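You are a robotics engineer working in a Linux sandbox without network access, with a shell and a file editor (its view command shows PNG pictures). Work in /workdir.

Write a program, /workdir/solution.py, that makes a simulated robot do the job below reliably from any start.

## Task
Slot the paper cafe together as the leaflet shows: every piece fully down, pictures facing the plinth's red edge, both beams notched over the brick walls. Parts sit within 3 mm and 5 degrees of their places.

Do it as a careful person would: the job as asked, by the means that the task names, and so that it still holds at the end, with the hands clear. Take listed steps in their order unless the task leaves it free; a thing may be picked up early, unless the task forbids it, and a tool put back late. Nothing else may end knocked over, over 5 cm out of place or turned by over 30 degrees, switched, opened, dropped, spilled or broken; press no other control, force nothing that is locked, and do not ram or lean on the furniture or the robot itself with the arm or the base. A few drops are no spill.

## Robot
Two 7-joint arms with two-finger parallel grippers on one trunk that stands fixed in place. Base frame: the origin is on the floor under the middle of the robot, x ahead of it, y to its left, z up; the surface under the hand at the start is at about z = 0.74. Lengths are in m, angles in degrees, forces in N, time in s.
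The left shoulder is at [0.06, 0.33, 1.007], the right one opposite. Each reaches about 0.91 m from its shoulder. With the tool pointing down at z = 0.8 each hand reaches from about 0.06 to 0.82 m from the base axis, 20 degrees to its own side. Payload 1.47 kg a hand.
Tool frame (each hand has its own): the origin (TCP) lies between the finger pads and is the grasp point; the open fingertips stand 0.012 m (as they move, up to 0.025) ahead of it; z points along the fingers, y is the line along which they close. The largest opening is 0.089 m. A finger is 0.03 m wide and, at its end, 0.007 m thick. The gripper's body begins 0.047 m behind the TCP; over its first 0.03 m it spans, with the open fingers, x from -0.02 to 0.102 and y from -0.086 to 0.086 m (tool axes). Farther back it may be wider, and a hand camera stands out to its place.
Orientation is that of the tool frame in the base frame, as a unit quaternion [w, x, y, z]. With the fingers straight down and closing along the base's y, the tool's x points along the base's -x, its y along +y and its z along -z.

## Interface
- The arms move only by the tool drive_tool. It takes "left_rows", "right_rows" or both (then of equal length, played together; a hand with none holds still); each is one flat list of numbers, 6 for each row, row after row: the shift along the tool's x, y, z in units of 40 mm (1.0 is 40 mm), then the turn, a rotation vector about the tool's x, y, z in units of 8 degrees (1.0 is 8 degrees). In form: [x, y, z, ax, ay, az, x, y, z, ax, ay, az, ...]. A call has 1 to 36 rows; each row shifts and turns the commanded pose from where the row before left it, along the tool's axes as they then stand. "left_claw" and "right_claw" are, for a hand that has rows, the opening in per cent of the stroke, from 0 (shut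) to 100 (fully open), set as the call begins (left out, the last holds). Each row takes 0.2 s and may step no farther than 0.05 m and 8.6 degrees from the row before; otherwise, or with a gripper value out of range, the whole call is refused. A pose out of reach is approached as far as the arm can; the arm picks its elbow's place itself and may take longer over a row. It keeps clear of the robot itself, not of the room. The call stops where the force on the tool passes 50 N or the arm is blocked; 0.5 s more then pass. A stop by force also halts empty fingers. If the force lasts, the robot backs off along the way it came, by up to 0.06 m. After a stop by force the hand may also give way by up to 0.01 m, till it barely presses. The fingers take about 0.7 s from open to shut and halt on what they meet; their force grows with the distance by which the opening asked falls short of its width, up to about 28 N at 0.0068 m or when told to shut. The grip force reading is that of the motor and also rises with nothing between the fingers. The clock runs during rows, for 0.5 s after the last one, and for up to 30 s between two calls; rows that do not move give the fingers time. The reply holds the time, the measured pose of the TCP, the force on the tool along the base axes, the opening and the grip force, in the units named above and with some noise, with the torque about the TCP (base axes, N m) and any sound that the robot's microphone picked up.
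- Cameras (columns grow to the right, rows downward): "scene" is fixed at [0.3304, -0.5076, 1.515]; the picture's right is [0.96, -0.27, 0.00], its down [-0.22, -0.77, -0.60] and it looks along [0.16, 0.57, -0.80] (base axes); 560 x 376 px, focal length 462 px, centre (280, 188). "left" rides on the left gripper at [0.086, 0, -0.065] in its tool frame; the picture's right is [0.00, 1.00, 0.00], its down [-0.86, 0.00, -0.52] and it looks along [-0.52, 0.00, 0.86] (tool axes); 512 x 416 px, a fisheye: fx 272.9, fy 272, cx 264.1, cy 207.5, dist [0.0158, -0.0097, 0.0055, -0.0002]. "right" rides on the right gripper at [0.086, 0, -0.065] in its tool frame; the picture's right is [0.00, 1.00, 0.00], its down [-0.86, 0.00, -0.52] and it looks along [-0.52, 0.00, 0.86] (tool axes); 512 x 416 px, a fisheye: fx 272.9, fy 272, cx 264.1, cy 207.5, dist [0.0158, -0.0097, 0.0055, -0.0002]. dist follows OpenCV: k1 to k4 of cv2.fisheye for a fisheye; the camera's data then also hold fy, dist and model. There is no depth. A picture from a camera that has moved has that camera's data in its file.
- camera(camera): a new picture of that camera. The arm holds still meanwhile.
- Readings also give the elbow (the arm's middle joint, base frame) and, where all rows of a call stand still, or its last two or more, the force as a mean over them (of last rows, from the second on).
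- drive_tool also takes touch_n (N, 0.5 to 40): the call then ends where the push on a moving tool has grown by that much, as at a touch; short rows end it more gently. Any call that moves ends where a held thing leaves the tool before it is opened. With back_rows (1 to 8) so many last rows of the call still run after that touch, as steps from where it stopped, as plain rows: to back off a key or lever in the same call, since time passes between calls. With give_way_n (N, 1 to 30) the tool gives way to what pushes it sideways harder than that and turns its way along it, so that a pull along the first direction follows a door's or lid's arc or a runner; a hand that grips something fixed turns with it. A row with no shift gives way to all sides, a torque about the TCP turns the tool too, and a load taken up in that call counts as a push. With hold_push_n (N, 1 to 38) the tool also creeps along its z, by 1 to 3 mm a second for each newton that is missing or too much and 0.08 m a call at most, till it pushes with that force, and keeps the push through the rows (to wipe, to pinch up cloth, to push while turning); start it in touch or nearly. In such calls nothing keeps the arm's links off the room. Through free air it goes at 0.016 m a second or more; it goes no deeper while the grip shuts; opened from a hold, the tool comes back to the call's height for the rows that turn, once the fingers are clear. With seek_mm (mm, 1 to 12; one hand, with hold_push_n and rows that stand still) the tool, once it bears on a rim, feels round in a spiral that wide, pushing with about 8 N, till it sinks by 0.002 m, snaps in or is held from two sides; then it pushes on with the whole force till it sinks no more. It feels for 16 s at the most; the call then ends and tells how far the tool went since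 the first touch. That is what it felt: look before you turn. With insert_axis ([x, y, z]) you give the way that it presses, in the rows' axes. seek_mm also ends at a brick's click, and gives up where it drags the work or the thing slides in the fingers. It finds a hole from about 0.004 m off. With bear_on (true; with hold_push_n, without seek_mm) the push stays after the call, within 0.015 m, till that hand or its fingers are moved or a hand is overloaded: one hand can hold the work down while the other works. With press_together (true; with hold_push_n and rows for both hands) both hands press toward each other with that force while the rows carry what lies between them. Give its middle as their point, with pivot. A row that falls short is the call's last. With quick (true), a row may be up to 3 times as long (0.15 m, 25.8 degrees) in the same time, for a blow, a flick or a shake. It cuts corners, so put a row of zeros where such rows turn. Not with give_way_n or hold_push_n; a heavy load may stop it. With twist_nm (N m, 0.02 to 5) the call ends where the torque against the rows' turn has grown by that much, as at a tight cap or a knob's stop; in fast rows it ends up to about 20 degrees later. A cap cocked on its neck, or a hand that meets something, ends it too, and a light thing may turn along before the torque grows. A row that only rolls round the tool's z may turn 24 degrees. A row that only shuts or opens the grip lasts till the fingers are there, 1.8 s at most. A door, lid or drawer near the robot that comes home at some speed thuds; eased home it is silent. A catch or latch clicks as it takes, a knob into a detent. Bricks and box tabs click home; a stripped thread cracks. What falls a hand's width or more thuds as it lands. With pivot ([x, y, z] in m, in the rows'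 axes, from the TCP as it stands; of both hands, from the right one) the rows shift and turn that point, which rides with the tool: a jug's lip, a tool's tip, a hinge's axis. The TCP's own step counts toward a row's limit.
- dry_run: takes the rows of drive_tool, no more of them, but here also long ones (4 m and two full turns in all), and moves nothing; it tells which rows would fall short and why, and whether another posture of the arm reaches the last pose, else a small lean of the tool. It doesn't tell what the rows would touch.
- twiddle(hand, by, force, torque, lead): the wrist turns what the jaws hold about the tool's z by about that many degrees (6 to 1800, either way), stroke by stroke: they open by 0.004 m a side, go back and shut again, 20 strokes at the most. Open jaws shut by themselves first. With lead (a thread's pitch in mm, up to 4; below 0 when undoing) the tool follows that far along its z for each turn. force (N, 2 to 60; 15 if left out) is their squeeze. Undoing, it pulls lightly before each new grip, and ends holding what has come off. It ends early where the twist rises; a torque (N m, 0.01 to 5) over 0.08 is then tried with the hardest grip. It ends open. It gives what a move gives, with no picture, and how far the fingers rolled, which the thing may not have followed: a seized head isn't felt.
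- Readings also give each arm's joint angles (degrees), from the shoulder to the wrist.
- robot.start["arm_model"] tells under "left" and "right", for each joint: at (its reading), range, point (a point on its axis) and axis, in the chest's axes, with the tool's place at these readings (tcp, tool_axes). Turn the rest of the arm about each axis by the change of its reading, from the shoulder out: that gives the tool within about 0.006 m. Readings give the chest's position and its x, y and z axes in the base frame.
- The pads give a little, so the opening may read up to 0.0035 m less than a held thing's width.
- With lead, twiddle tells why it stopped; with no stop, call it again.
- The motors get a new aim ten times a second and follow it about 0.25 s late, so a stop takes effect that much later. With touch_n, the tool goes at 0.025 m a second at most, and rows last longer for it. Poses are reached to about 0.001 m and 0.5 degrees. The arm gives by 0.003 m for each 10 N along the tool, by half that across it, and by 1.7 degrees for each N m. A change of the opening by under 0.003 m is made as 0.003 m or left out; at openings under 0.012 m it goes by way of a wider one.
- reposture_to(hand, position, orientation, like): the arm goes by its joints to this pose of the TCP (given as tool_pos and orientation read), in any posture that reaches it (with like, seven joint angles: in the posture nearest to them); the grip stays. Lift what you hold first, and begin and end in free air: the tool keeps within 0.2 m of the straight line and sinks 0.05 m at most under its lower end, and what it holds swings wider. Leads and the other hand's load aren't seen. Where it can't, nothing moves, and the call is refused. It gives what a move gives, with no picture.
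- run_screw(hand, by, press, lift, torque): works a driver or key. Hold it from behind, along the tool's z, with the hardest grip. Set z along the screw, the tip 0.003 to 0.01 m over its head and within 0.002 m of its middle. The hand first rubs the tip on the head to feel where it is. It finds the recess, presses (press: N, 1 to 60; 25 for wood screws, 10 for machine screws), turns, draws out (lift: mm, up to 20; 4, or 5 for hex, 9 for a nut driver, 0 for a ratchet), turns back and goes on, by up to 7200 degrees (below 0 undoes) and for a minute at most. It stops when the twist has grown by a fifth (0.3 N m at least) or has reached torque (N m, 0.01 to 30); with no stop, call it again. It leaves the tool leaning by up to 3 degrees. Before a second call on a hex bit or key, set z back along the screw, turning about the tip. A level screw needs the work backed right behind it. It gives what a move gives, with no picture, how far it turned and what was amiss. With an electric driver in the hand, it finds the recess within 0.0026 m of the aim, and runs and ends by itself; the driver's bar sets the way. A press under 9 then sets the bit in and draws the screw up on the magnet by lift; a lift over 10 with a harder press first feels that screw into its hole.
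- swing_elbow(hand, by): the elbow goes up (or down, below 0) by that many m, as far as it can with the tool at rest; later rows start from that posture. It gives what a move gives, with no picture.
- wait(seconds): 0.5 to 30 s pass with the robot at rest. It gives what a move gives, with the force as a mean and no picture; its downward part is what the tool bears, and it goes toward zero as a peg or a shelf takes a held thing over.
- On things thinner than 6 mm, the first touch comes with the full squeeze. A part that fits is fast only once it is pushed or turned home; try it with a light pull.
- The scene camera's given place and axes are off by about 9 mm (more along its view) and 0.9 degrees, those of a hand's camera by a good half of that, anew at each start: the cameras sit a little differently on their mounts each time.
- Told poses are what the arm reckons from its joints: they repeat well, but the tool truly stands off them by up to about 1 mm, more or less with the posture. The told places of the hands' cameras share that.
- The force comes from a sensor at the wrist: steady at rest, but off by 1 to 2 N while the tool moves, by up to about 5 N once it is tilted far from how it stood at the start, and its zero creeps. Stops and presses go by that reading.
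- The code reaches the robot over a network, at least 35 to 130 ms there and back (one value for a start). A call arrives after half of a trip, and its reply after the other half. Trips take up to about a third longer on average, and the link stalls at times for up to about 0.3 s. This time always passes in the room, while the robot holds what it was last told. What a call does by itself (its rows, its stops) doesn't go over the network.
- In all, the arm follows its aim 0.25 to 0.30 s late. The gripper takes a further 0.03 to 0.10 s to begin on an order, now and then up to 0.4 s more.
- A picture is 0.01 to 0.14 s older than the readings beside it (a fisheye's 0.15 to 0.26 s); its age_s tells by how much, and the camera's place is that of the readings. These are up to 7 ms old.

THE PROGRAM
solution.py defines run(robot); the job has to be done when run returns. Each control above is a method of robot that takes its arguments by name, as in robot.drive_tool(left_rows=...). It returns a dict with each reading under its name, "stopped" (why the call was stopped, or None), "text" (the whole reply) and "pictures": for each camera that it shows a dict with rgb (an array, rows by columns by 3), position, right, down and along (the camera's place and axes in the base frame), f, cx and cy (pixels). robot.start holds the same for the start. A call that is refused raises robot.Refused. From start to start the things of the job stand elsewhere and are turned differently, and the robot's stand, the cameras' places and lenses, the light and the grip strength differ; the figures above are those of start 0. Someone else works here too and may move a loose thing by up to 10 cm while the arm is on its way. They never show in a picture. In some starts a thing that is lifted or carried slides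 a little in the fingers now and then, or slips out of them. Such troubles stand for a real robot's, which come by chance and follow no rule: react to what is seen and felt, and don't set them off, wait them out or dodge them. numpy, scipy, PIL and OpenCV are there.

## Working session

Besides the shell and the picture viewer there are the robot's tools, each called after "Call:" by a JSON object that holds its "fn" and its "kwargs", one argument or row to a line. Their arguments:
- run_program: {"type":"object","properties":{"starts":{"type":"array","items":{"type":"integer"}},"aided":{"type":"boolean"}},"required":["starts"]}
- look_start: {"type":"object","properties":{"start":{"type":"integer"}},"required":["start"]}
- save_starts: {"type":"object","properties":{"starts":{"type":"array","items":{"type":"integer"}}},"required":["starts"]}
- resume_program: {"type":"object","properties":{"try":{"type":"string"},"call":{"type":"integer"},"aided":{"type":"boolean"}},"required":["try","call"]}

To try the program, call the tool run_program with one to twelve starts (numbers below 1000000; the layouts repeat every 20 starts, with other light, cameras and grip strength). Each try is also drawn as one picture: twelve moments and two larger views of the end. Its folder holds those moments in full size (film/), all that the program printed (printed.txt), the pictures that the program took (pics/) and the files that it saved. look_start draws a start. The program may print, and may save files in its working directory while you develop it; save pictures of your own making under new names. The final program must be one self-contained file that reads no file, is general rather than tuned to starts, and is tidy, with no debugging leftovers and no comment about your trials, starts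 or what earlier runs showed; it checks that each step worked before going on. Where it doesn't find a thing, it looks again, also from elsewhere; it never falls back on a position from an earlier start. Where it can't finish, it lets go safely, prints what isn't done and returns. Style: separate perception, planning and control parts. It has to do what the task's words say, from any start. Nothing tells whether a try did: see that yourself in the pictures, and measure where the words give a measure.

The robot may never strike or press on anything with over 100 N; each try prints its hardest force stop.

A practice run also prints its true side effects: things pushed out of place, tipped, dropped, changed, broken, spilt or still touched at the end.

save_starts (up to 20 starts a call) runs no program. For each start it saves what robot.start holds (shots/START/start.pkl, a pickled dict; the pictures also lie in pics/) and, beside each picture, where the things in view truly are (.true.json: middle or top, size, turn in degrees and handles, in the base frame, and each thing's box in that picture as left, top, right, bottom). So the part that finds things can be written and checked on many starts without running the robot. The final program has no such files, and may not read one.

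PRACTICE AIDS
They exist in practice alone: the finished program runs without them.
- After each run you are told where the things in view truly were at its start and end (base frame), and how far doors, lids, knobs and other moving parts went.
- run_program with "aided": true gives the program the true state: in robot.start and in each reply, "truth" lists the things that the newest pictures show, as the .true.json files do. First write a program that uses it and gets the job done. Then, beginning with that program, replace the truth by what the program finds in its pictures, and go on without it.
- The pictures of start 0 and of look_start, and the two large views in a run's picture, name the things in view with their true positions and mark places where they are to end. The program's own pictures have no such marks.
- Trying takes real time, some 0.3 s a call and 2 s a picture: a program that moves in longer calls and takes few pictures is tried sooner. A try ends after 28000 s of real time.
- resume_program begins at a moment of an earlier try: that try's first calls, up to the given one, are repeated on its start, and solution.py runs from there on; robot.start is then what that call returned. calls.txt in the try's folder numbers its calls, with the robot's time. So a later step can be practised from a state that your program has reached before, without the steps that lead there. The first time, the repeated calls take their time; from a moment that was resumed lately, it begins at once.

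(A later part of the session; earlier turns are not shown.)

```bash
cd /workdir; cat src/1_*.py src/2_*.py
```

```text
"""Slots the paper cafe together with two arms.

Lengths are in mm and angles in degrees. A pose is a 4x4 matrix; most functions also take stacks of them.
Unless named otherwise, poses are in the kit's frame: the origin is the middle of the plinth's top,
x points away from the red edge and z points up. In a piece's own frame the origin is the middle of
its foot, x points to the right of its picture, y up the picture and z out of it.

Parts: geometry, the kit, perception, planning, control, the job.
"""
import itertools
from collections import namedtuple
from functools import partial
from operator import attrgetter

import cv2
import numpy as np
from numpy.linalg import inv, norm
from scipy.optimize import least_squares
from scipy.spatial.transform import Rotation

RANDOM = np.random.default_rng(0)


# ---------------------------------------------------------------------------------------------
# Geometry
# ---------------------------------------------------------------------------------------------

def vector(*parts):
    return np.stack(np.broadcast_arrays(*parts), -1).astype(float)


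def unit(v):
    return v / (norm(v, axis=-1, keepdims=True) + 1e-12)


def across(v, axis):
    return v - axis * (v * axis).sum(-1, keepdims=True)


def swing_to(start, end):
    """The rotation vector that turns one direction into others."""
    return unit(np.cross(start, end)) * np.degrees(np.arccos(np.clip(end @ start, -1, 1)))[..., None]


def frame(position=(0, 0, 0), turn=(0, 0, 0)):
    """Pose from a position and a rotation vector."""
    position, turn = np.broadcast_arrays(position, turn)
    pose = np.zeros(position.shape[:-1] + (4, 4))
    matrices = Rotation.from_rotvec(np.radians(turn).reshape(-1, 3)).as_matrix()
    pose[..., :3, :3] = matrices.reshape(position.shape[:-1] + (3, 3))
    pose[..., :3, 3] = position
    pose[..., 3, 3] = 1
    return pose


def shift(x=0, y=0, z=0):
    return frame(vector(x, y, z))


def spin(x=0, y=0, z=0):
    return frame(turn=vector(x, y, z))


def nudge(six):
    return frame(six[..., :3], six[..., 3:])


def six_of(pose):
    """Position and rotation vector of a pose: the inverse of nudge."""
    turn = Rotation.from_matrix(pose[..., :3, :3].reshape(-1, 3, 3)).as_rotvec(degrees=True)
    return np.concatenate([pose[..., :3, 3], turn.reshape(pose.shape[:-2] + (3,))], -1)


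def apart(a, b):
    """Distance and angle between poses."""
    six = six_of(inv(a) @ b)
    return norm(six[..., :3], axis=-1), norm(six[..., 3:], axis=-1)


def level(pose):
    """A small move without its lift and tilt."""
    return nudge(six_of(pose) * (1, 1, 0, 0, 0, 1))


def carry(pose, points):
    return np.asarray(points) @ np.swapaxes(pose[..., :3, :3], -1, -2) + pose[..., None, :3, 3]


def combinations(*values):
    return np.array(list(itertools.product(*values)), float).T


DOWN, UP = spin(y=180), np.array([0, 0, 1.0])
COMPASS = spin(z=np.arange(0, 360, 30))[:, :3, 0]

Solid = namedtuple('Solid', 'pose half paint', defaults=[None])


def box(x, y, z, paint=None):
    """Solid that spans three ranges. Its paint is a colour or a function of points in the solid."""
    low, high = np.sort([x, y, z], axis=1).T
    return Solid(frame((low + high) / 2), (high - low) / 2, paint)


def moved(pose, solids, grown=0):
    return [Solid(pose @ solid.pose, solid.half + grown, solid.paint) for solid in solids]


def gaps(poses, movers, obstacles, far=40):
    """Separation (pose, mover, obstacle) between boxes by their separating axes, capped at far."""
    a, half_a = poses[:, None] @ np.array([s.pose for s in movers]), np.array([s.half for s in movers])
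    b, half_b = np.array([s.pose for s in obstacles]), np.array([s.half for s in obstacles])
    extent_a = (abs(a[..., :3, :3]) @ half_a[:, :, None])[..., 0]
    extent_b = (abs(b[:, :3, :3]) @ half_b[:, :, None])[..., 0]
    between = a[:, :, None, :3, 3] - b[:, :3, 3]
    result = np.minimum((abs(between) - extent_a[:, :, None] - extent_b).max(-1), far)
    n, i, j = np.nonzero(result < far)
    axes_a, axes_b = np.swapaxes(a[n, i, :3, :3], 1, 2), np.swapaxes(b[j, :3, :3], 1, 2)
    crossed = np.cross(axes_a[:, :, None], axes_b[:, None]).reshape(-1, 9, 3)
    crossed = np.where(norm(crossed, axis=-1, keepdims=True) > 1e-3, unit(crossed), axes_a[:, :1])
    axes = np.concatenate([axes_a, axes_b, crossed], 1)
    spans = (abs(axes @ between[n, i, j, :, None]) - abs(axes @ a[n, i, :3, :3]) @ half_a[i, :, None]
             - abs(axes @ b[j, :3, :3]) @ half_b[j, :, None])
    result[n, i, j] = np.minimum(spans.max((1, 2)), far)
    return result


def strike(solid, origins, rays):
    """Where rays enter a solid: the distance (infinite for a miss) and the point in the solid's frame."""
    axes = solid.pose[:3, :3]
    start, along = (origins - solid.pose[:3, 3]) @ axes, rays @ axes + 1e-9
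    middle, spread = -start / along, solid.half / abs(along)
    enter, leave = (middle - spread).max(-1), (middle + spread).min(-1)
    return np.where((enter < leave) & (enter > 0), enter, np.inf), start + enter[..., None] * along


# ---------------------------------------------------------------------------------------------
# The kit: what the pieces look like, where the leaflet puts them, and the board that holds them
# ---------------------------------------------------------------------------------------------

WHITE, GREY, BLACK, CREAM = (176, 168, 151), (146, 146, 141), (38, 36, 33), (172, 155, 116)
RED, PINK, PLUM, YELLOW, ORANGE = (140, 45, 41), (172, 98, 108), (140, 66, 82), (172, 135, 41), (135, 62, 38)
GREEN, TEAL, BLUE, SKY = (62, 99, 50), (40, 90, 82), (52, 71, 110), (122, 146, 158)
BROWN, TAN, UMBER, BRICK = (92, 55, 38), (118, 82, 46), (56, 40, 32), (140, 68, 36)
KRAFT, MAT, TILE, SAND = (160, 132, 90), (51, 67, 84), (198, 184, 154), (152, 126, 84)

THICKNESS, TAB_DEPTH, NOTCH_DEPTH, SQUARE = 3, 12, 10, 15
LEAN = 3  # the most that a slot or a rail lets a piece lean
RAIL_TOP, BOARD_TOP, TABLE_TOP = -5, -16, -27
RAILS = [(x, side * 222, 98) for x in (-110, -45, 30, 120) for side in (1, -1)] + [(127, 0, 80)]
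STANDING = spin(z=-90) @ spin(x=90)


def rect(colour, left, right, bottom, top):
    return colour, [(left, bottom), (right, bottom), (right, top), (left, top)]


def oval(colour, x, y, across, up=None):
    angles = np.radians(np.arange(0, 360, 15))
    return colour, vector(x + across * np.cos(angles), y + (up or across) * np.sin(angles))


def mug(colour, x, y):
    return colour, [(x - 4.5, y), (x + 4.5, y), (x + 3.4, y + 1.5), (x + 4.4, y + 9.5), (x - 4.4, y + 9.5),
                    (x - 3.4, y + 1.5)]


def mirrored(points):
    return [(-x, y) for x, y in points]


def symmetric(right_half):
    return right_half + mirrored(right_half[::-1])


def notch(x, mouth, floor):
    lead = (mouth + floor) / 2
    return [(x + 4.5, mouth), (x + 2, lead), (x + 2, floor), (x - 2, floor), (x - 2, lead), (x - 4.5, mouth)]


class Artwork:
    """A cutout's outline and print as a picture, and weighted samples of it for matching."""
    SCALE = 4

    def __init__(self, tab, outline, shapes, both_sides=False):
        self.tab, self.both_sides = tab, both_sides
        self.width, self.height = 2 * max(abs(x) for x, _ in outline), max(y for _, y in outline)
        if tab:
            outline = [(1.5 - tab / 2, 0), (tab / 2 - 1.5, 0), (tab / 2, 2), (tab / 2, TAB_DEPTH), *outline,
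                       (-tab / 2, TAB_DEPTH), (-tab / 2, 2)]
        size = int(self.height * self.SCALE) + 1, int(self.width * self.SCALE) + 1
        self.picture, self.mask = np.full(size + (3,), WHITE, np.uint8), np.zeros(size, np.uint8)
        for canvas, layers in ((self.picture, shapes), (self.mask, [(1, outline)])):
            for colour, points in layers:
                corners = np.round(np.add(points, (self.width / 2, 0)) * self.SCALE).astype(np.int32)
                cv2.fillPoly(canvas, [corners], colour)
        rows, columns = np.nonzero(self.mask)
        self.points = vector(columns / self.SCALE - self.width / 2, rows / self.SCALE, 0)
        self.centre, self.balance = shift(y=self.height / 2), self.points.mean(0, keepdims=True)
        faces = (-THICKNESS / 2, THICKNESS / 2)
        self.solids = [box((-self.width / 2, self.width / 2), (TAB_DEPTH * bool(tab), self.height), faces)]
        if tab:
            self.solids.append(box((-tab / 2, tab / 2), (0, TAB_DEPTH), faces))
        self.drawn = box((-self.width / 2, self.width / 2), (0, self.height), faces, self.paint)
        self.rough, self.fine = self.swatch(140, 2.0, 0, 0), self.swatch(1300, 0.6, 3, 1.5)
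        contour = cv2.findContours(self.mask, cv2.RETR_EXTERNAL, cv2.CHAIN_APPROX_NONE)[0][0][::6, 0] / self.SCALE
        self.outline = vector(contour[:, 0] - self.width / 2, contour[:, 1], 0)
        ahead = np.roll(contour, -1, 0) - np.roll(contour, 1, 0)
        self.outward = np.degrees(np.arctan2(ahead[:, 0], -ahead[:, 1]))
        self.rim = np.r_[self.outline[::len(contour) // 36], self.rough.points[::8]]

    def paint(self, points):
        rows, columns = ((points[:, 1::-1] + (self.height / 2, self.width / 2)) * self.SCALE).astype(int).T
        printed = (abs(points[:, 2]) if self.both_sides else points[:, 2]) > THICKNESS / 2 - 0.01
        colours = np.where(printed[:, None], self.picture[rows, columns], KRAFT)
        return np.where(self.mask[rows, columns, None], colours, np.nan)

    def swatch(self, count, blur, edge_bias, margin):
        """Samples that crowd round the print's edges. Those in the margin lie just outside the cutout."""
        pad = round(margin * self.SCALE)
        mask, picture = np.pad(self.mask, pad), np.pad(self.picture, ((pad, pad), (pad, pad), (0, 0)), 'edge')
        picture = cv2.GaussianBlur(np.float32(picture), (0, 0), blur * self.SCALE)
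        contrast = cv2.morphologyEx(mask * (picture.mean(-1) + 100), cv2.MORPH_GRADIENT, np.ones((7, 7)))
        rows, columns = np.nonzero(cv2.dilate(mask, np.ones((2 * pad + 1, 2 * pad + 1))))
        odds = np.cumsum(1 + edge_bias * np.minimum(contrast[rows, columns] / 60, 1))
        chosen = np.searchsorted(odds, (np.arange(count) + RANDOM.random(count)) * odds[-1] / count)
        rows, columns = rows[chosen], columns[chosen]
        front = picture[rows, columns]
        back = front if self.both_sides else np.broadcast_to(KRAFT, front.shape)
        points = vector(columns - pad, rows - pad, 0) / self.SCALE - (self.width / 2, 0, 0)
        return Swatch(points, np.float32([back, front]), mask[rows, columns] > 0, THICKNESS / 2, blur > 1)


Swatch = namedtuple('Swatch', 'points colours inside relief soft')


def chair(colour, facing):
    turned = list if facing > 0 else mirrored
    outline = [(12.3, 12), (12.6, 35), (3, 36), (-2, 40), (-2.2, 54), (-12.3, 54), (-12.3, 12)]
    bars = [(-11, -3, 37, 52.7), (-11, -7.8, 12, 37), (7.8, 10.8, 12, 29), (-11, 12, 28.3, 34), (-8, 8, 17.8, 20.2)]
    return Artwork(16, turned(outline)[::facing], [(colour, turned(rect(colour, *bar)[1])) for bar in bars]
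                   + [rect(BROWN, -3.5, 3.5, 12, 13.2)])


def brick_wall():
    courses = [(row, 12 + 8 * row) for row in range(13)]
    return Artwork(80, symmetric([(60, 12), (60, 112), *notch(40, 112, 102)]), [
        rect(CREAM, -60, 60, 12, 112),
        *(rect(BRICK, x + 0.6, x + 15.4, y + 0.4, y + 7.2) for row, y in courses
          for x in range(-64 - row % 2 * 8, 64, 16)),
        rect(WHITE, -22.2, 22.2, 37.5, 74), oval(WHITE, 0, 74, 22.2), rect(SKY, -20.2, 20.2, 39.5, 74),
        oval(SKY, 0, 74, 20.2), rect(WHITE, -0.8, 0.8, 39, 95), rect(WHITE, -21, 21, 65.8, 67.4)], True)


def cafe_pieces():
    """The pieces in the leaflet's order, each with its place on the plinth."""
    beam = [*notch(80, 0, NOTCH_DEPTH)[::-1], (91, 0), (91, 27)]
    flags = (RED, YELLOW, TEAL, PINK, RED, YELLOW, RED, PINK, TEAL, YELLOW, RED)
    blooms = ((-13.2, 33), (-4.4, 35), (4.6, 32), (13, 33.8))
    espresso = Artwork(34, symmetric([(25.5, 12), (25.5, 61), (19.5, 66), (18.5, 72)]), [
        rect(RED, -24.4, 24.4, 12, 61.6), rect(GREY, -20, 20, 47.6, 58.6), rect(BLACK, -17, 17, 18, 44),
        rect(GREY, -20, 20, 14.6, 18), oval(WHITE, 0, 53.2, 3.7),
        *(oval(BLACK, x, 53.2, 2.2) for x in (-14, -8, 8, 14)), *(mug(WHITE, x, 18.6) for x in (-9, 8.4)),
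        *(rect(GREY, x - 4.4, x + 4.4, 36.4, 44) for x in (-8.7, 8.7)),
        *(mug(YELLOW, x, 61.6) for x in (-14, -1, 12))])
    dresser = Artwork(40, symmetric([(26.5, 12), (26.5, 79)]), [
        rect(BROWN, -25.3, 25.3, 12, 77.4), rect(CREAM, -21, 21, 56.4, 73), rect(CREAM, -21, 21, 37.4, 54),
        rect(TAN, -21, -1.8, 14.6, 33.4), rect(TAN, 1.8, 21, 14.6, 33.4),
        mug(RED, -14, 56.6), mug(TEAL, 0, 56.6), mug(PINK, 13.4, 56.6),
        *(rect(UMBER, x - 4.4, x + 4.4, 37.4, 48.4) for x in (-13.5, 0.4, 13.4))])
    counter = Artwork(56, [(38, 12), (38, 34), (40, 36), (40, 41), (33, 44), (31.5, 53.5), (11, 53.5), (9, 45),
                           (2, 42), (-5, 44), (-9, 52), (-18, 59), (-27, 53), (-32, 44), (-40, 41), (-40, 36),
                           (-38, 34), (-38, 12)], [
        oval(GREY, -18.3, 40, 12, 15), rect(PINK, -26.4, -10, 41, 48), rect(GREY, 11.8, 31.2, 40, 52),
        rect(BLACK, 14.6, 28.2, 47, 50.4), rect(TEAL, -36.7, 36.7, 12, 36), rect(BROWN, -39.4, 39.4, 36, 40)])
    plant = Artwork(14.5, symmetric([(11, 12), (13.8, 30), (12, 37), (15.5, 52), (15, 58), (6, 61), (1, 65)]), [
        (GREEN, symmetric([(4.5, 31), (10, 39), (14, 49), (14.3, 56), (9, 56), (7, 59.5), (3, 59), (1, 63.5)])),
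        (ORANGE, symmetric([(9.5, 12), (11, 28), (12.3, 28), (12.3, 31.5)]))])
    table = Artwork(20, symmetric([(14.5, 12), (18.5, 19), (16.5, 39), (13, 43), (12.5, 49.5)]), [
        rect(BLACK, -13, 13, 11.6, 14), rect(BLACK, -1.7, 1.7, 14, 19), (YELLOW, symmetric([(17.2, 19), (15.5, 38)])),
        *(oval(CREAM, x, y, 1.1) for x in (-10.2, -3.4, 3.4, 10.2) for y in (24, 32)),
        rect(UMBER, -11.5, -2.5, 47, 48), rect(UMBER, 2.5, 11.5, 47, 48)])
    flowers = Artwork(28, symmetric([(19.5, 12), (19.5, 35), (17, 38.7), (4, 40)]), [
        *(oval(GREEN, x, 25.8, 4.8, 4.2) for x, _ in blooms), rect(PLUM, -18, 18, 12, 23),
        *(oval(PINK, x, y, 4.4) for x, y in blooms), *(oval(YELLOW, x, y, 1.4) for x, y in blooms)])
    chalkboard = Artwork(22, symmetric([(15.5, 12), (12, 48.5)]), [
        (BROWN, symmetric([(14.3, 12), (11, 47)])), (BLACK, symmetric([(14, 14), (11.2, 44.5)])),
        mug(WHITE, -0.7, 30.5), *(rect(GREY, -8.2, x, y, y + 1.2) for x, y in ((6, 17), (4.4, 21), (3.4, 25)))])
    striped = Artwork(100, symmetric([(74, 12), (74, 112)]), [
        *(rect(CREAM, x, x + 4.8, 40, 112) for x in range(-75, 75, 10)), rect(TAN, -74, 74, 12, 40),
        *(rect(colour, x - size, x + size, 97 - size, 93 + size) for x in (-44, 44)
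          for colour, size in ((UMBER, 13), (WHITE, 11.2))),
        rect(TEAL, -50.5, -40, 88.5, 100.5), rect(RED, 37.5, 48, 88.5, 100.5),
        oval(UMBER, 0, 96, 10), oval(WHITE, 0, 96, 8.4)])
    bunting = Artwork(0, symmetric(beam), [
        rect(SKY, -91, 91, 0, 27),
        *((colour, [(x - 6, 23.2), (x + 6, 23.2), (x, 6)]) for colour, x in zip(flags, range(-70, 71, 14)))], True)
    awning = Artwork(0, symmetric(beam + [(28.5, 27), (22, 33), (12, 36.8), (4, 38)]), [
        *(rect(RED, x, x + 9.8, 0, 27) for x in range(-95, 95, 20)), oval(UMBER, 0, 22, 29, 15)])
    bricks, tabbed, notched = brick_wall(), -TAB_DEPTH, 100 - 2 * NOTCH_DEPTH
    return [Piece(name, art, frame((x, y, z), (0, 0, yaw)) @ STANDING) for name, art, x, y, z, yaw in (
        ('espresso machine', espresso, 36, 36, tabbed, 0), ('dresser', dresser, 36, -34, tabbed, 0),
        ('pot plant', plant, 9, -52, tabbed, 0), ('counter', counter, 9, 20, tabbed, 0),
        ('blue chair', chair(BLUE, -1), -19, -37, tabbed, 0), ('round table', table, -19, -2, tabbed, 0),
        ('red chair', chair(RED, 1), -19, 33, tabbed, 0),
        ('flower box', flowers, -52, 50, tabbed, 0), ('chalkboard', chalkboard, -52, -54, tabbed, 0),
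        ('striped wall', striped, 64, 0, tabbed, 0),
        ('left brick wall', bricks, 0, 80, tabbed, 90), ('right brick wall', bricks, 0, -80, tabbed, -90),
        ('bunting beam', bunting, 40, 0, notched, 0), ('awning beam', awning, -40, 0, notched, 0))]


class Piece:
    """A cutout: its seat, its pose (None while that is unknown) and where it was last known to be."""

    def __init__(self, name, art, seat):
        self.name, self.art, self.seat = name, art, seat
        self.seats = [seat, seat @ spin(y=180)] if art.both_sides else [seat]
        self.depth = TAB_DEPTH if art.tab else 2 * NOTCH_DEPTH
        self.slot = moved(seat, [box((-art.tab / 2, art.tab / 2), (0, TAB_DEPTH + 2), (-2, 2))])[0]
        self.pose, self.last_pose, self.attempts, self.failed_grasps = None, seat, 0, []

    def lose(self, pose):
        self.pose, self.last_pose = None, pose

    def middle(self, pose):
        return (pose @ self.art.centre)[:3, 3]

    def nearest_seat(self):
        return min(self.seats, key=lambda seat: apart(seat, self.pose)[1])

    def near_seat(self, pose, distance, angle):
        """Whether, at a pose, both ends of its foot are so near their places and it is turned by less than the angle."""
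        if pose is None:
            return False
        ends = shift(np.array([-0.5, 0.5]) * self.art.width)
        off, turned = apart(np.array(self.seats)[:, None] @ ends, pose @ ends)
        return ((off < distance) & (turned < angle)).all(-1).any()

    def in_slot(self):
        return self.near_seat(self.pose, 7, 9)

    def seated(self):
        """Fully down in its place. The lean that a slot then allows is within the job's limits."""
        return self.near_seat(self.pose, 2.2, 4.5)

    def in_rail(self):
        x, y, z = self.pose[:3, 3]
        standing = self.pose[2, 1] > 0.98 and abs(self.pose[0, 2]) > 0.98 and abs(z - BOARD_TOP) < 3
        return standing and any(abs(x - rail_x) < 5 and abs(y - rail_y) < half for rail_x, rail_y, half in RAILS)

    def upright(self):
        """Its pose without the slight lean and turn that the play of a rail or a slot allows."""
        normal, rim = self.pose[:3, 2], carry(self.pose, self.art.rim)
        swing = swing_to(normal, max(COMPASS[::3], key=normal.dot))
        foot = rim[rim[:, 2] < rim[:, 2].min() + 1].mean(0)
        return frame(foot, swing * (norm(swing) < 9)) @ frame(-foot) @ self.pose


def kit_solids(pieces):
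    """The plinth, the board with its rails and brackets, and the table."""
    def floor(points):
        light = np.floor(points[:, :2] / SQUARE).sum(-1, keepdims=True) % 2 == 0
        colours = np.where(points[:, :1] < -66, RED, np.where(light, TILE, SAND))
        colours[points[:, 2] < 7.99] = UMBER
        colours[distance_to([piece.slot for piece in pieces], points * (1, 1, 0)) < 0] = BLACK
        return colours

    solids = [box((-75, 75), (-92, 92), (BOARD_TOP, 0), floor),
              box((-140, 150), (-325, 325), (BOARD_TOP - 1, BOARD_TOP), MAT),
              box((-145, 155), (-330, 330), (TABLE_TOP, BOARD_TOP - 0.1), KRAFT)]
    for (x, y, half), side in itertools.product(RAILS, (1, -1)):
        solids.append(box((x + 2 * side, x + 8 * side), (y - half, y + half), (BOARD_TOP, RAIL_TOP), KRAFT))
    for x, y in itertools.product((1, -1), (1, -1)):
        solids.append(box((58 * x, 81 * x), (75 * y, 98 * y), (BOARD_TOP, -8), KRAFT))
    return solids


TABLE = box((-600, 600), (-700, 700), (TABLE_TOP - 40, TABLE_TOP))
LEAFLET = box((270, 600), (-400, 400), (TABLE_TOP, 250))
```

```bash
cd /workdir; cat src/3_*.py
```

```text
# ---------------------------------------------------------------------------------------------
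# Perception: pictures are compared with a model of the scene
# ---------------------------------------------------------------------------------------------

OPPONENT = np.float32([[1 / 3, 1, 0.5], [1 / 3, -1, 0.5], [1 / 3, 0, -1]])
PIECE_TOLERANCE, SCENE_TOLERANCE = np.float32([0.24, 0.14, 0.14]), np.float32([0.25, 0.07, 0.08])
SHADE, HUE_LIMIT = np.float32([1, -0.1, -0.05]), 0.06


def tones(rgb):
    """Log brightness and two log hues, so that light and shade only add a constant."""
    return np.log(np.asarray(rgb, np.float32) + 40) @ OPPONENT


def mismatch(difference, tolerance):
    """From 0 for equal tones to 1 for unrelated ones."""
    squared = np.square(difference) @ tolerance ** -2
    return squared / (squared + 1)


class View:
    """A picture with its lens, the camera's pose, and what is known to lie before that camera."""

    def __init__(self, picture):
        self.rgb = np.asarray(picture['rgb'], np.float32)
        self.focal = np.float32([picture['f'], picture.get('fy', picture['f'])])
        self.centre = np.float32([picture['cx'], picture['cy']])
        self.fisheye = picture.get('model') == 'fisheye'
        self.distortion = np.float32([*picture['dist'][::-1], 1]) if self.fisheye else None
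        axes = Rotation.from_matrix(np.column_stack([picture[key] for key in ('right', 'down', 'along')]))
        self.told = frame(np.multiply(picture['position'], 1000), axes.as_rotvec(degrees=True))
        self.pose, self.hands = self.told, []
        self.tones = [tones(cv2.GaussianBlur(self.rgb, (0, 0), blur)) for blur in (0.5, 2.2)]
        self.lit = self.tones[1][..., 0] > np.log(42)
        self.depth = np.float32(1e5) * self.lit
        self.novelty = np.full(self.depth.shape, 0.7, np.float32)

    def pixels(self, points):
        """Projects points that are given in the camera's frame."""
        radius = np.hypot(points[..., 0], points[..., 1]) + 1e-6
        if self.fisheye:
            angle = np.arctan2(radius, points[..., 2])
            scale = angle * np.polyval(self.distortion, angle * angle) / radius
        else:
            scale = 1 / np.maximum(points[..., 2], 1e-3)
        return points[..., :2] * scale[..., None] * self.focal + self.centre

    def rays(self, pixels):
        """Directions, in the fisheye camera's frame, of pixels."""
        plane = (pixels - self.centre) / self.focal
        radius = angle = norm(plane, axis=-1, keepdims=True) + 1e-9
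        for _ in range(3):
            angle = radius / np.polyval(self.distortion, angle * angle)
        return np.concatenate([plane / radius * np.sin(angle), np.cos(angle)], -1)

    def expect(self, scenery):
        """Draws the known scene to learn what it hides and which pixels it does not explain."""
        height, width = self.depth.shape
        rays = self.rays(vector(*np.meshgrid(range(width), range(height)))).reshape(-1, 3) @ self.pose[:3, :3].T
        depth, colours, faces, upward = render([TABLE, *scenery, *self.hands], self.pose[:3, 3], rays)
        seen, expected, known = self.tones[0].reshape(-1, 3), tones(colours), np.isfinite(colours[:, 0])
        cast = np.median((seen - expected)[known & upward], 0) if (known & upward).sum() > 1000 else 0
        self.tones = [image - np.float32(cast) for image in self.tones]
        seen = self.tones[0].reshape(-1, 3)
        for face in np.unique(faces[known & ~upward]):
            pixels = np.nonzero(faces == face)[0]
            expected[pixels] += np.clip(np.median(seen[pixels] - expected[pixels], 0), (-1, -0.1, -0.1), (0.2, 0.2, 0.2))
        spots = self.pose[:3, 3] + depth[:, None] * rays
        table = ~known & (abs(spots - (0, 0, TABLE_TOP)) < (210, 400, 0.1)).all(-1)
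        expected[~known] = np.median(seen[table], 0) if table.any() else tones(WHITE)
        seen, expected = self.tones[0], expected.reshape(height, width, 3)
        shadowed = tones(0.55 * np.maximum(np.exp(expected @ inv(OPPONENT)) - 40, 0))
        low, high = cv2.erode(expected, np.ones((5, 5))), cv2.dilate(expected, np.ones((5, 5)))
        depth_of_shadow = np.clip((low - seen)[..., :1] / np.maximum((expected - shadowed)[..., :1], 0.01), 0, 1)
        seen = seen + depth_of_shadow * (expected - shadowed)
        excess = seen - np.clip(seen, low - np.float32([0.03, 0.03, 0.03]), high + np.float32([0.05, 0.03, 0.03]))
        contrast = cv2.morphologyEx(self.tones[0][..., 0], cv2.MORPH_GRADIENT, np.ones((7, 7)))
        edges = ((high - low)[..., 0] > 0.2) & (cv2.erode(known.reshape(height, width) * 1.0, np.ones((5, 5))) > 0)
        missing = np.clip(1 - 3 * contrast / np.clip((high - low)[..., 0], 1e-3, 0.4), 0, 1) * edges
        self.novelty = np.maximum(mismatch(excess, SCENE_TOLERANCE), missing)
        chequer = (abs(spots - (4, 0, 0)) < (66, 87, 0.01)).all(-1)
        landmarks = edges.ravel() & ~chequer & (abs(spots[:, :2]) < (90, 130)).all(-1)
        self.landmarks = rays[landmarks], self.novelty.ravel()[landmarks]
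        self.depth = np.float32(depth.reshape(height, width)) * self.lit
        self.familiar = (known | table).reshape(height, width)

    def misfit(self, loose):
        """The share of the edges round the plinth that don't show where they should, but for those behind solids."""
        rays, novelty = self.landmarks
        bare = render(loose, self.pose[:3, 3], rays)[0] > 1e5
        return novelty[bare].sum() / (bare.sum() + 500)


def lookup(image, pixels, how=cv2.INTER_LINEAR):
    return cv2.remap(image, np.ascontiguousarray(pixels, np.float32), None, how)


def render(solids, origin, rays):
    """For each ray: how far it goes, the colour (NaN if unpainted) and number of the face it meets,
    and whether that face looks up."""
    depth, colours = np.full(len(rays), 1e6), np.full((len(rays), 3), np.nan)
    faces, upward = np.zeros(len(rays), int), np.zeros(len(rays), bool)
    for number, solid in enumerate(solids):
        towards = solid.pose[:3, 3] - origin
        beyond = towards @ towards - solid.half @ solid.half
        near = np.nonzero(rays @ towards > (np.sqrt(beyond) if beyond > 0 else -np.inf))[0]
        distance, points = strike(solid, origin, rays[near])
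        hit = distance < depth[near]
        near, distance, points = near[hit], distance[hit], points[hit]
        paint = np.nan if solid.paint is None else solid.paint
        if callable(paint):
            paint = paint(points * 0.9999)
            hit = np.isfinite(paint[:, 0])
            near, distance, points, paint = near[hit], distance[hit], points[hit], paint[hit]
        axis = (abs(points) - solid.half).argmax(-1)
        depth[near], colours[near], faces[near] = distance, paint, 3 * number + axis
        upward[near] = abs(solid.pose[2, axis]) > 0.9
    return depth, colours, faces, upward


def overlay(swatch, poses, view):
    """Lays a swatch over a picture at each pose. For each sample: its pixel, its share of the picture (a full
    view from 200 mm counts as one), its tones, and by how much the pixel's tones differ, shade aside."""
    seen = inv(view.pose) @ poses
    facing = -(seen[:, :3, 2] * seen[:, :3, 3]).sum(-1)
    spots = carry(np.float32(seen @ shift(z=np.sign(facing) * swatch.relief)), np.float32(swatch.points))
    pixels, distance = view.pixels(spots), np.sqrt(np.square(spots) @ np.ones(3, np.float32))
    area = np.float32(abs(facing)[:, None] / len(swatch.points)) / distance * (200 / np.maximum(distance, 150)) ** 2
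    area *= lookup(view.depth, pixels, cv2.INTER_NEAREST) > distance - 1.5
    expected = tones(swatch.colours)[(facing > 0).astype(int)]
    difference = lookup(view.tones[swatch.soft], pixels) - expected
    inner = (area * swatch.inside)[:, None]
    shade = inner @ difference / (inner.sum(-1, keepdims=True) + 1e-9)
    light = shade[..., :1] * SHADE
    return pixels, area, expected, difference - light - np.clip(shade - light, -HUE_LIMIT, HUE_LIMIT)


def weigh(swatch, poses, views, presumption=0):
    """For each pose: by how much the swatch explains the pixels it covers better than the known scene does,
    and stands out from those around it. A presumption that the thing is there discounts the known scene."""
    gain = np.zeros(len(poses))
    for view, first in itertools.product(views, range(0, len(poses), 400)):
        pixels, area, _, difference = overlay(swatch, poses[first:first + 400], view)
        wrong, novelty = mismatch(difference, PIECE_TOLERANCE), np.maximum(lookup(view.novelty, pixels), presumption)
        gain[first:first + 400] += (area * np.where(swatch.inside, novelty - wrong, wrong - 0.55)).sum(-1)
    return gain


class Sighting(namedtuple('Sighting', 'pose gain cover likeness')):
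    """A fitted pose. Cover tells how much of the thing shows, likeness how well that agrees with its model."""

    def sure(self, least_cover=0.06, least_likeness=0.58):
        return self.likeness > least_likeness and self.gain > 0.06 * self.cover and self.cover > least_cover


def likeness(area, inside, expected, difference):
    """A print is judged by its correlation with the picture, a plain face by its evenness and its outline."""
    inner, outer = (area * part / (area @ part + 1e-9) for part in (inside, ~inside))
    drawn = (expected - inner @ expected) / PIECE_TOLERANCE
    seen, wrong = drawn + difference / PIECE_TOLERANCE, mismatch(difference, PIECE_TOLERANCE)
    shared, pattern, scatter = (inner @ (a * b).sum(-1) for a, b in ((drawn, seen), (drawn, drawn), (seen, seen)))
    return shared / np.sqrt(pattern * scatter) if pattern > 0.3 else 0.35 + (outer - inner) @ wrong


def sighting(swatch, pose, views, gain):
    overlays = [[part[0] for part in overlay(swatch, pose[None], view)[1:]] for view in views]
    cover = np.array([area @ swatch.inside for area, _, _ in overlays]) + 1e-9
    alike = [likeness(area, swatch.inside, *rest) for area, *rest in overlays]
    return Sighting(pose, gain, cover.sum(), np.average(alike, weights=cover))


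def climb(score, poses, spread, pivot, rounds, brood, keep):
    """Improves the best few poses by ever smaller random steps about a pivot. Returns them, best first."""
    scores = score(poses)
    best = np.argsort(-scores)[:keep]
    poses, scores = poses[best], scores[best]
    rows = np.arange(len(poses))
    for scale in np.geomspace(1, 0.1, rounds):
        steps = RANDOM.normal(size=(len(poses), brood, 6)) * spread * scale
        trials = poses[:, None] @ pivot @ nudge(steps * (RANDOM.random(steps.shape) < 0.7)) @ inv(pivot)
        tried = score(trials.reshape(-1, 4, 4)).reshape(len(poses), brood)
        winners = tried.argmax(1)
        better = tried[rows, winners] > scores
        poses[better], scores[better] = trials[rows, winners][better], tried[rows, winners][better]
    return poses[np.argsort(-scores)]


def distance_to(solids, points):
    """Distance of points from the nearest solid, negative inside it."""
    nearest = np.full(points.shape[:-1], 50, np.float32)
    for solid in solids:
        beyond = abs(carry(np.float32(inv(solid.pose)), points)) - np.float32(solid.half)
        nearest = np.minimum(nearest, np.maximum(np.maximum(beyond[..., 0], beyond[..., 1]), beyond[..., 2]))
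    return nearest


class Matcher:
    """Scores poses of one cutout in some views, less a penalty for those that it can hardly be in."""

    def __init__(self, art, views, penalty, presumption):
        self.art, self.views, self.penalty, self.presumption = art, views, penalty, presumption

    def score(self, swatch, poses):
        return weigh(swatch, poses, self.views, self.presumption) - len(self.views) * self.penalty(poses)

    def rough(self, poses):
        return self.score(self.art.rough, poses)

    def fine(self, poses):
        return self.score(self.art.fine, poses)

    def polish(self, poses, freedom, pivot):
        """The best of some roughly right poses, fitted closely along the free axes."""
        spread = np.array([1, 1, 1, 2, 2, 1.5]) * (np.asarray(freedom) > 0)
        poses = climb(self.fine, poses, 1.5 * spread, pivot, 8, 16, 4)
        poses = climb(self.fine, poses, 0.7 * spread, pivot, 12, 30, 1)
        return sighting(self.art.fine, poses[0], self.views, self.fine(poses)[0])


def find_near(art, views, guesses, doubt, pivot=np.eye(4), slack=1):
    """Doubt tells how far the guesses may be off along and about each axis of the pivot, slack times that at most."""
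    guesses, doubt = np.reshape(guesses, (-1, 4, 4)), np.array(doubt)
    to_first = inv(guesses[0] @ pivot)
    spanned = six_of(to_first @ guesses @ pivot)

    def out_of_bounds(poses):
        offsets = six_of(to_first @ poses @ pivot)
        excess = np.maximum(spanned.min(0) - offsets, offsets - spanned.max(0)) - slack * doubt - 0.2
        return 0.1 * np.maximum(excess, 0).sum(-1)

    matcher = Matcher(art, views, out_of_bounds, 0.6)
    steps = nudge(RANDOM.uniform(-1, 1, (800 // len(guesses), 1, 6)) * doubt)
    poses = (guesses @ pivot @ steps @ inv(pivot)).reshape(-1, 4, 4)
    poses = climb(matcher.rough, poses, np.minimum(doubt / 2, 4), pivot, 6, 16, 12)
    return matcher.polish(np.concatenate([guesses, poses]), doubt, pivot)


def find_in_rails(art, views, taken):
    """The cutout stands in a rail, beside the solids that are already taken."""
    def overleaning(poses):
        return 0.1 * np.maximum(np.degrees(abs(poses[:, 2, 2])) - LEAN - 1, 0)

    places = np.array([shift(x, y + along, BOARD_TOP) @ STANDING for x, y, half in RAILS
                       for along in np.arange(-half, half, 3)])
    places = places[distance_to(taken, carry(places, art.rough.points)).min(-1) > 0]
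    matcher, freedom = Matcher(art, views, overleaning, 0.6), np.array([2, 0, 0, 2, 0, 0])
    return matcher.polish(climb(matcher.rough, places, freedom, np.eye(4), 4, 10, 24), freedom, np.eye(4))


def unrest(art, poses, supports, slots):
    """How far poses are from resting on the supports, or in a slot, without sinking in or toppling."""
    points = carry(np.float32(poses), np.float32(art.rim))
    distance, lowered = distance_to(supports, points), distance_to(supports, points - np.float32(2 * UP))
    in_slot = distance_to(slots, points) < 1
    distance[in_slot], lowered[in_slot] = THICKNESS / 2, 0
    clear, sunk = np.maximum(distance - 2.5, 0), np.clip(1.2 - distance, 0, 3).mean(-1)
    afloat = (clear + 5 * np.maximum(lowered - distance + 1, 0)).min(-1)
    spread = (points - carry(poses, art.balance)) @ np.float32(COMPASS.T)
    toppling = -(spread - 6 * clear[..., None]).max(1).min(-1) * ~in_slot.any(-1)
    return 0.15 * sunk + 0.008 * np.minimum(afloat, 20) + 0.003 * np.clip(toppling - 3, 0, 30)


def find_anywhere(art, views, supports, slots, around, radius, hint):
    """The cutout may lie in any pose within the radius of a place. The hint is a pose that is worth trying."""
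    matcher = Matcher(art, views, lambda poses: unrest(art, poses, supports, slots), 0)
    centre, size = art.centre, max(art.width, art.height)
    middles = likely_spots(views, around, radius, size, 9000)
    poses = frame(middles, Rotation.random(len(middles), RANDOM).as_rotvec(degrees=True))
    heading, flip, *slope = RANDOM.uniform((0, 0, -12, -12), (360, 2, 12, 12), (len(middles) // 3, 4)).T
    poses[::3] = frame(middles[::3], vector(*slope, 0)) @ spin(z=heading) @ spin(y=180 * np.floor(flip))
    poses[1::3] = frame(middles[1::3], vector(*slope, 0)) @ spin(z=heading) @ STANDING
    spread = np.array([size / 10 + 3, size / 10 + 3, 4, 12, 12, 12])
    poses = climb(matcher.rough, poses @ inv(centre), spread, centre, 8, 8, 240)
    poses = distinct(climb(matcher.rough, poses, spread / 2, centre, 8, 16, 60), centre, 6)
    flip, roll = combinations((0, 180), range(0, 360, 90))
    poses = np.array([*poses, hint])[:, None] @ centre @ spin(y=flip) @ spin(z=roll) @ inv(centre)
    poses = distinct(climb(matcher.rough, poses.reshape(-1, 4, 4), spread * 0.6, centre, 14, 16, 56), centre, 6)
    return max((matcher.polish(pose[None], np.ones(6), centre) for pose in [*poses, hint]), key=attrgetter('gain'))


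def likely_spots(views, around, radius, size, count):
    """Random spots, most of them where every view shows something unexplained."""
    steps = np.arange(-radius, radius, 4.0)
    x, y, z = np.meshgrid(around[0] + steps, around[1] + steps, np.arange(TABLE_TOP, 115, 4.0), indexing='ij')
    spots = vector(x, y, z).reshape(len(steps), -1, 3)
    votes = np.zeros(spots.shape[:2])
    for view in views:
        seen = carry(inv(view.pose), spots)
        pixels = view.pixels(seen)
        in_sight = lookup(view.depth, pixels, cv2.INTER_NEAREST) > norm(seen, axis=-1)
        votes += in_sight * (lookup(cv2.GaussianBlur(view.novelty, (0, 0), size / 12), pixels) - 0.1)
    odds = np.maximum(votes.ravel(), 1e-3) ** 4
    return spots.reshape(-1, 3)[RANDOM.choice(len(odds), count, p=odds / odds.sum())]


def distinct(poses, centre, count):
    kept = [poses[0]]
    for pose in poses:
        distance, angle = apart(np.array(kept) @ centre, pose @ centre)
        if len(kept) < count and ((distance > 8) | (angle > 25)).all():
            kept.append(pose)
    return np.array(kept)


def kit_swatch(solids):
    """Samples of the bare kit as it looks from above, smoothed so that the chequer does not show."""
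    x, y = np.meshgrid(np.arange(-140, 151, 2.0), np.arange(-326, 327, 2.0))
    spots = vector(x, y, -1e5).reshape(-1, 3)
    depth, colours, _, _ = render(solids, np.array([0, 0, 1e5]), unit(spots))
    spots = unit(spots) * depth[:, None] + (0, 0, 1e5)
    colours = cv2.GaussianBlur(colours.reshape(x.shape + (3,)), (0, 0), 1.5).reshape(-1, 3)
    odds = np.where((abs(spots[:, :2]) < (90, 107)).all(-1), 4.0, 1.0)
    chosen = RANDOM.choice(len(spots), 700, p=odds / odds.sum())
    return Swatch(spots[chosen], np.float32([colours[chosen]] * 2), np.ones(len(chosen), bool), 0, True)


def find_kit(swatch, views, guess, reach, turn):
    """The kit's pose within reach and turn of a guess, in the frame that the views are given in."""
    count = int(np.clip(reach * reach * turn / 400, 300, 30000))
    poses = guess @ nudge(RANDOM.uniform(-1, 1, (count, 6)) * (reach, reach, 0, 0, 0, turn))
    sparse = swatch._replace(points=swatch.points[:150], colours=swatch.colours[:, :150], inside=swatch.inside[:150])
    for samples, spread, effort in ((sparse, (15, 15, 0, 0, 0, 6), (6, 12, 80)), (swatch, (6, 6, 3, 0, 0, 2), (12, 20, 5))):
        poses = climb(lambda tried: weigh(samples, tried, views), poses, np.array(spread), np.eye(4), *effort)
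    return sighting(swatch, poses[0], views, weigh(swatch, poses[:1], views)[0])


def chequer_corners(view, kit, reach):
    """The chequer's corners (on the plinth, in the picture) within reach of where the kit's pose puts them."""
    grain, half, slack = 0.4, 11, int(reach / 0.4)
    signs = np.sign(np.arange(-half, half + 1, dtype=np.float32))
    template = cv2.GaussianBlur(np.outer(signs, signs), (0, 0), 1.5)
    steps = np.arange(-half - slack, half + slack + 1) * grain
    patch, to_camera = vector(*np.meshgrid(steps, steps, indexing='ij'), 0), inv(view.pose) @ kit
    grey, corners, found = view.rgb.mean(-1), [], []
    for i, j in itertools.product(range(-4, 5), range(-5, 6)):
        corner = vector(i, j, 0) * SQUARE
        scores = cv2.matchTemplate(lookup(grey, view.pixels(carry(to_camera, patch + corner))),
                                   template * (-1) ** (i + j), cv2.TM_CCOEFF_NORMED)
        a, b = np.unravel_index(scores.argmax(), scores.shape)
        if scores[a, b] > 0.88 and 0 < min(a, b) and max(a, b) < 2 * slack:
            offset = vector(a + summit(*scores[a - 1:a + 2, b]), b + summit(*scores[a, b - 1:b + 2]), slack)
            corners.append(corner)
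            found.append(corner + (offset - slack) * grain)
    return np.reshape(corners, (-1, 3)), view.pixels(carry(to_camera, np.reshape(found, (-1, 3))))


def summit(before, middle, after):
    return 0.5 * (before - after) / (before - 2 * middle + after - 1e-9)


def fit_plinth(view, kit, doubt, reach):
    """The kit's pose refined on the chequer's corners, or None if too few of them show."""
    for slack in (reach, 1.6):
        corners, pixels = chequer_corners(view, kit, slack)
        if len(corners) < 8:
            return None

        def residuals(steps):
            errors = view.pixels(carry(inv(view.pose) @ kit @ nudge(steps * doubt), corners)) - pixels
            return np.r_[errors.ravel() / 0.2, steps]

        fit = least_squares(residuals, np.zeros(6), loss='soft_l1')
        kit = kit @ nudge(fit.x * doubt)
    return kit if np.median(abs(fit.fun)) < 1.5 else None


def calibrate(mount, kit, sightings):
    """A camera's pose on its hand and the kit's pose, from tool poses and the kit as seen at each."""
    def solution(x):
        return mount @ nudge(x[:6]), kit @ nudge(np.r_[x[6:9], 0, 0, x[9]])

    def residuals(x):
        camera, plinth = solution(x)
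        errors = six_of(np.array([inv(plinth) @ tool @ camera @ seen for tool, seen in sightings]))
        return np.r_[(errors / (0.25, 0.25, 0.25, 0.15, 0.15, 0.08)).ravel(), x[:6] / (6, 6, 6, 0.7, 0.7, 0.7)]

    return solution(least_squares(residuals, np.zeros(10), loss='soft_l1', f_scale=2).x)
```

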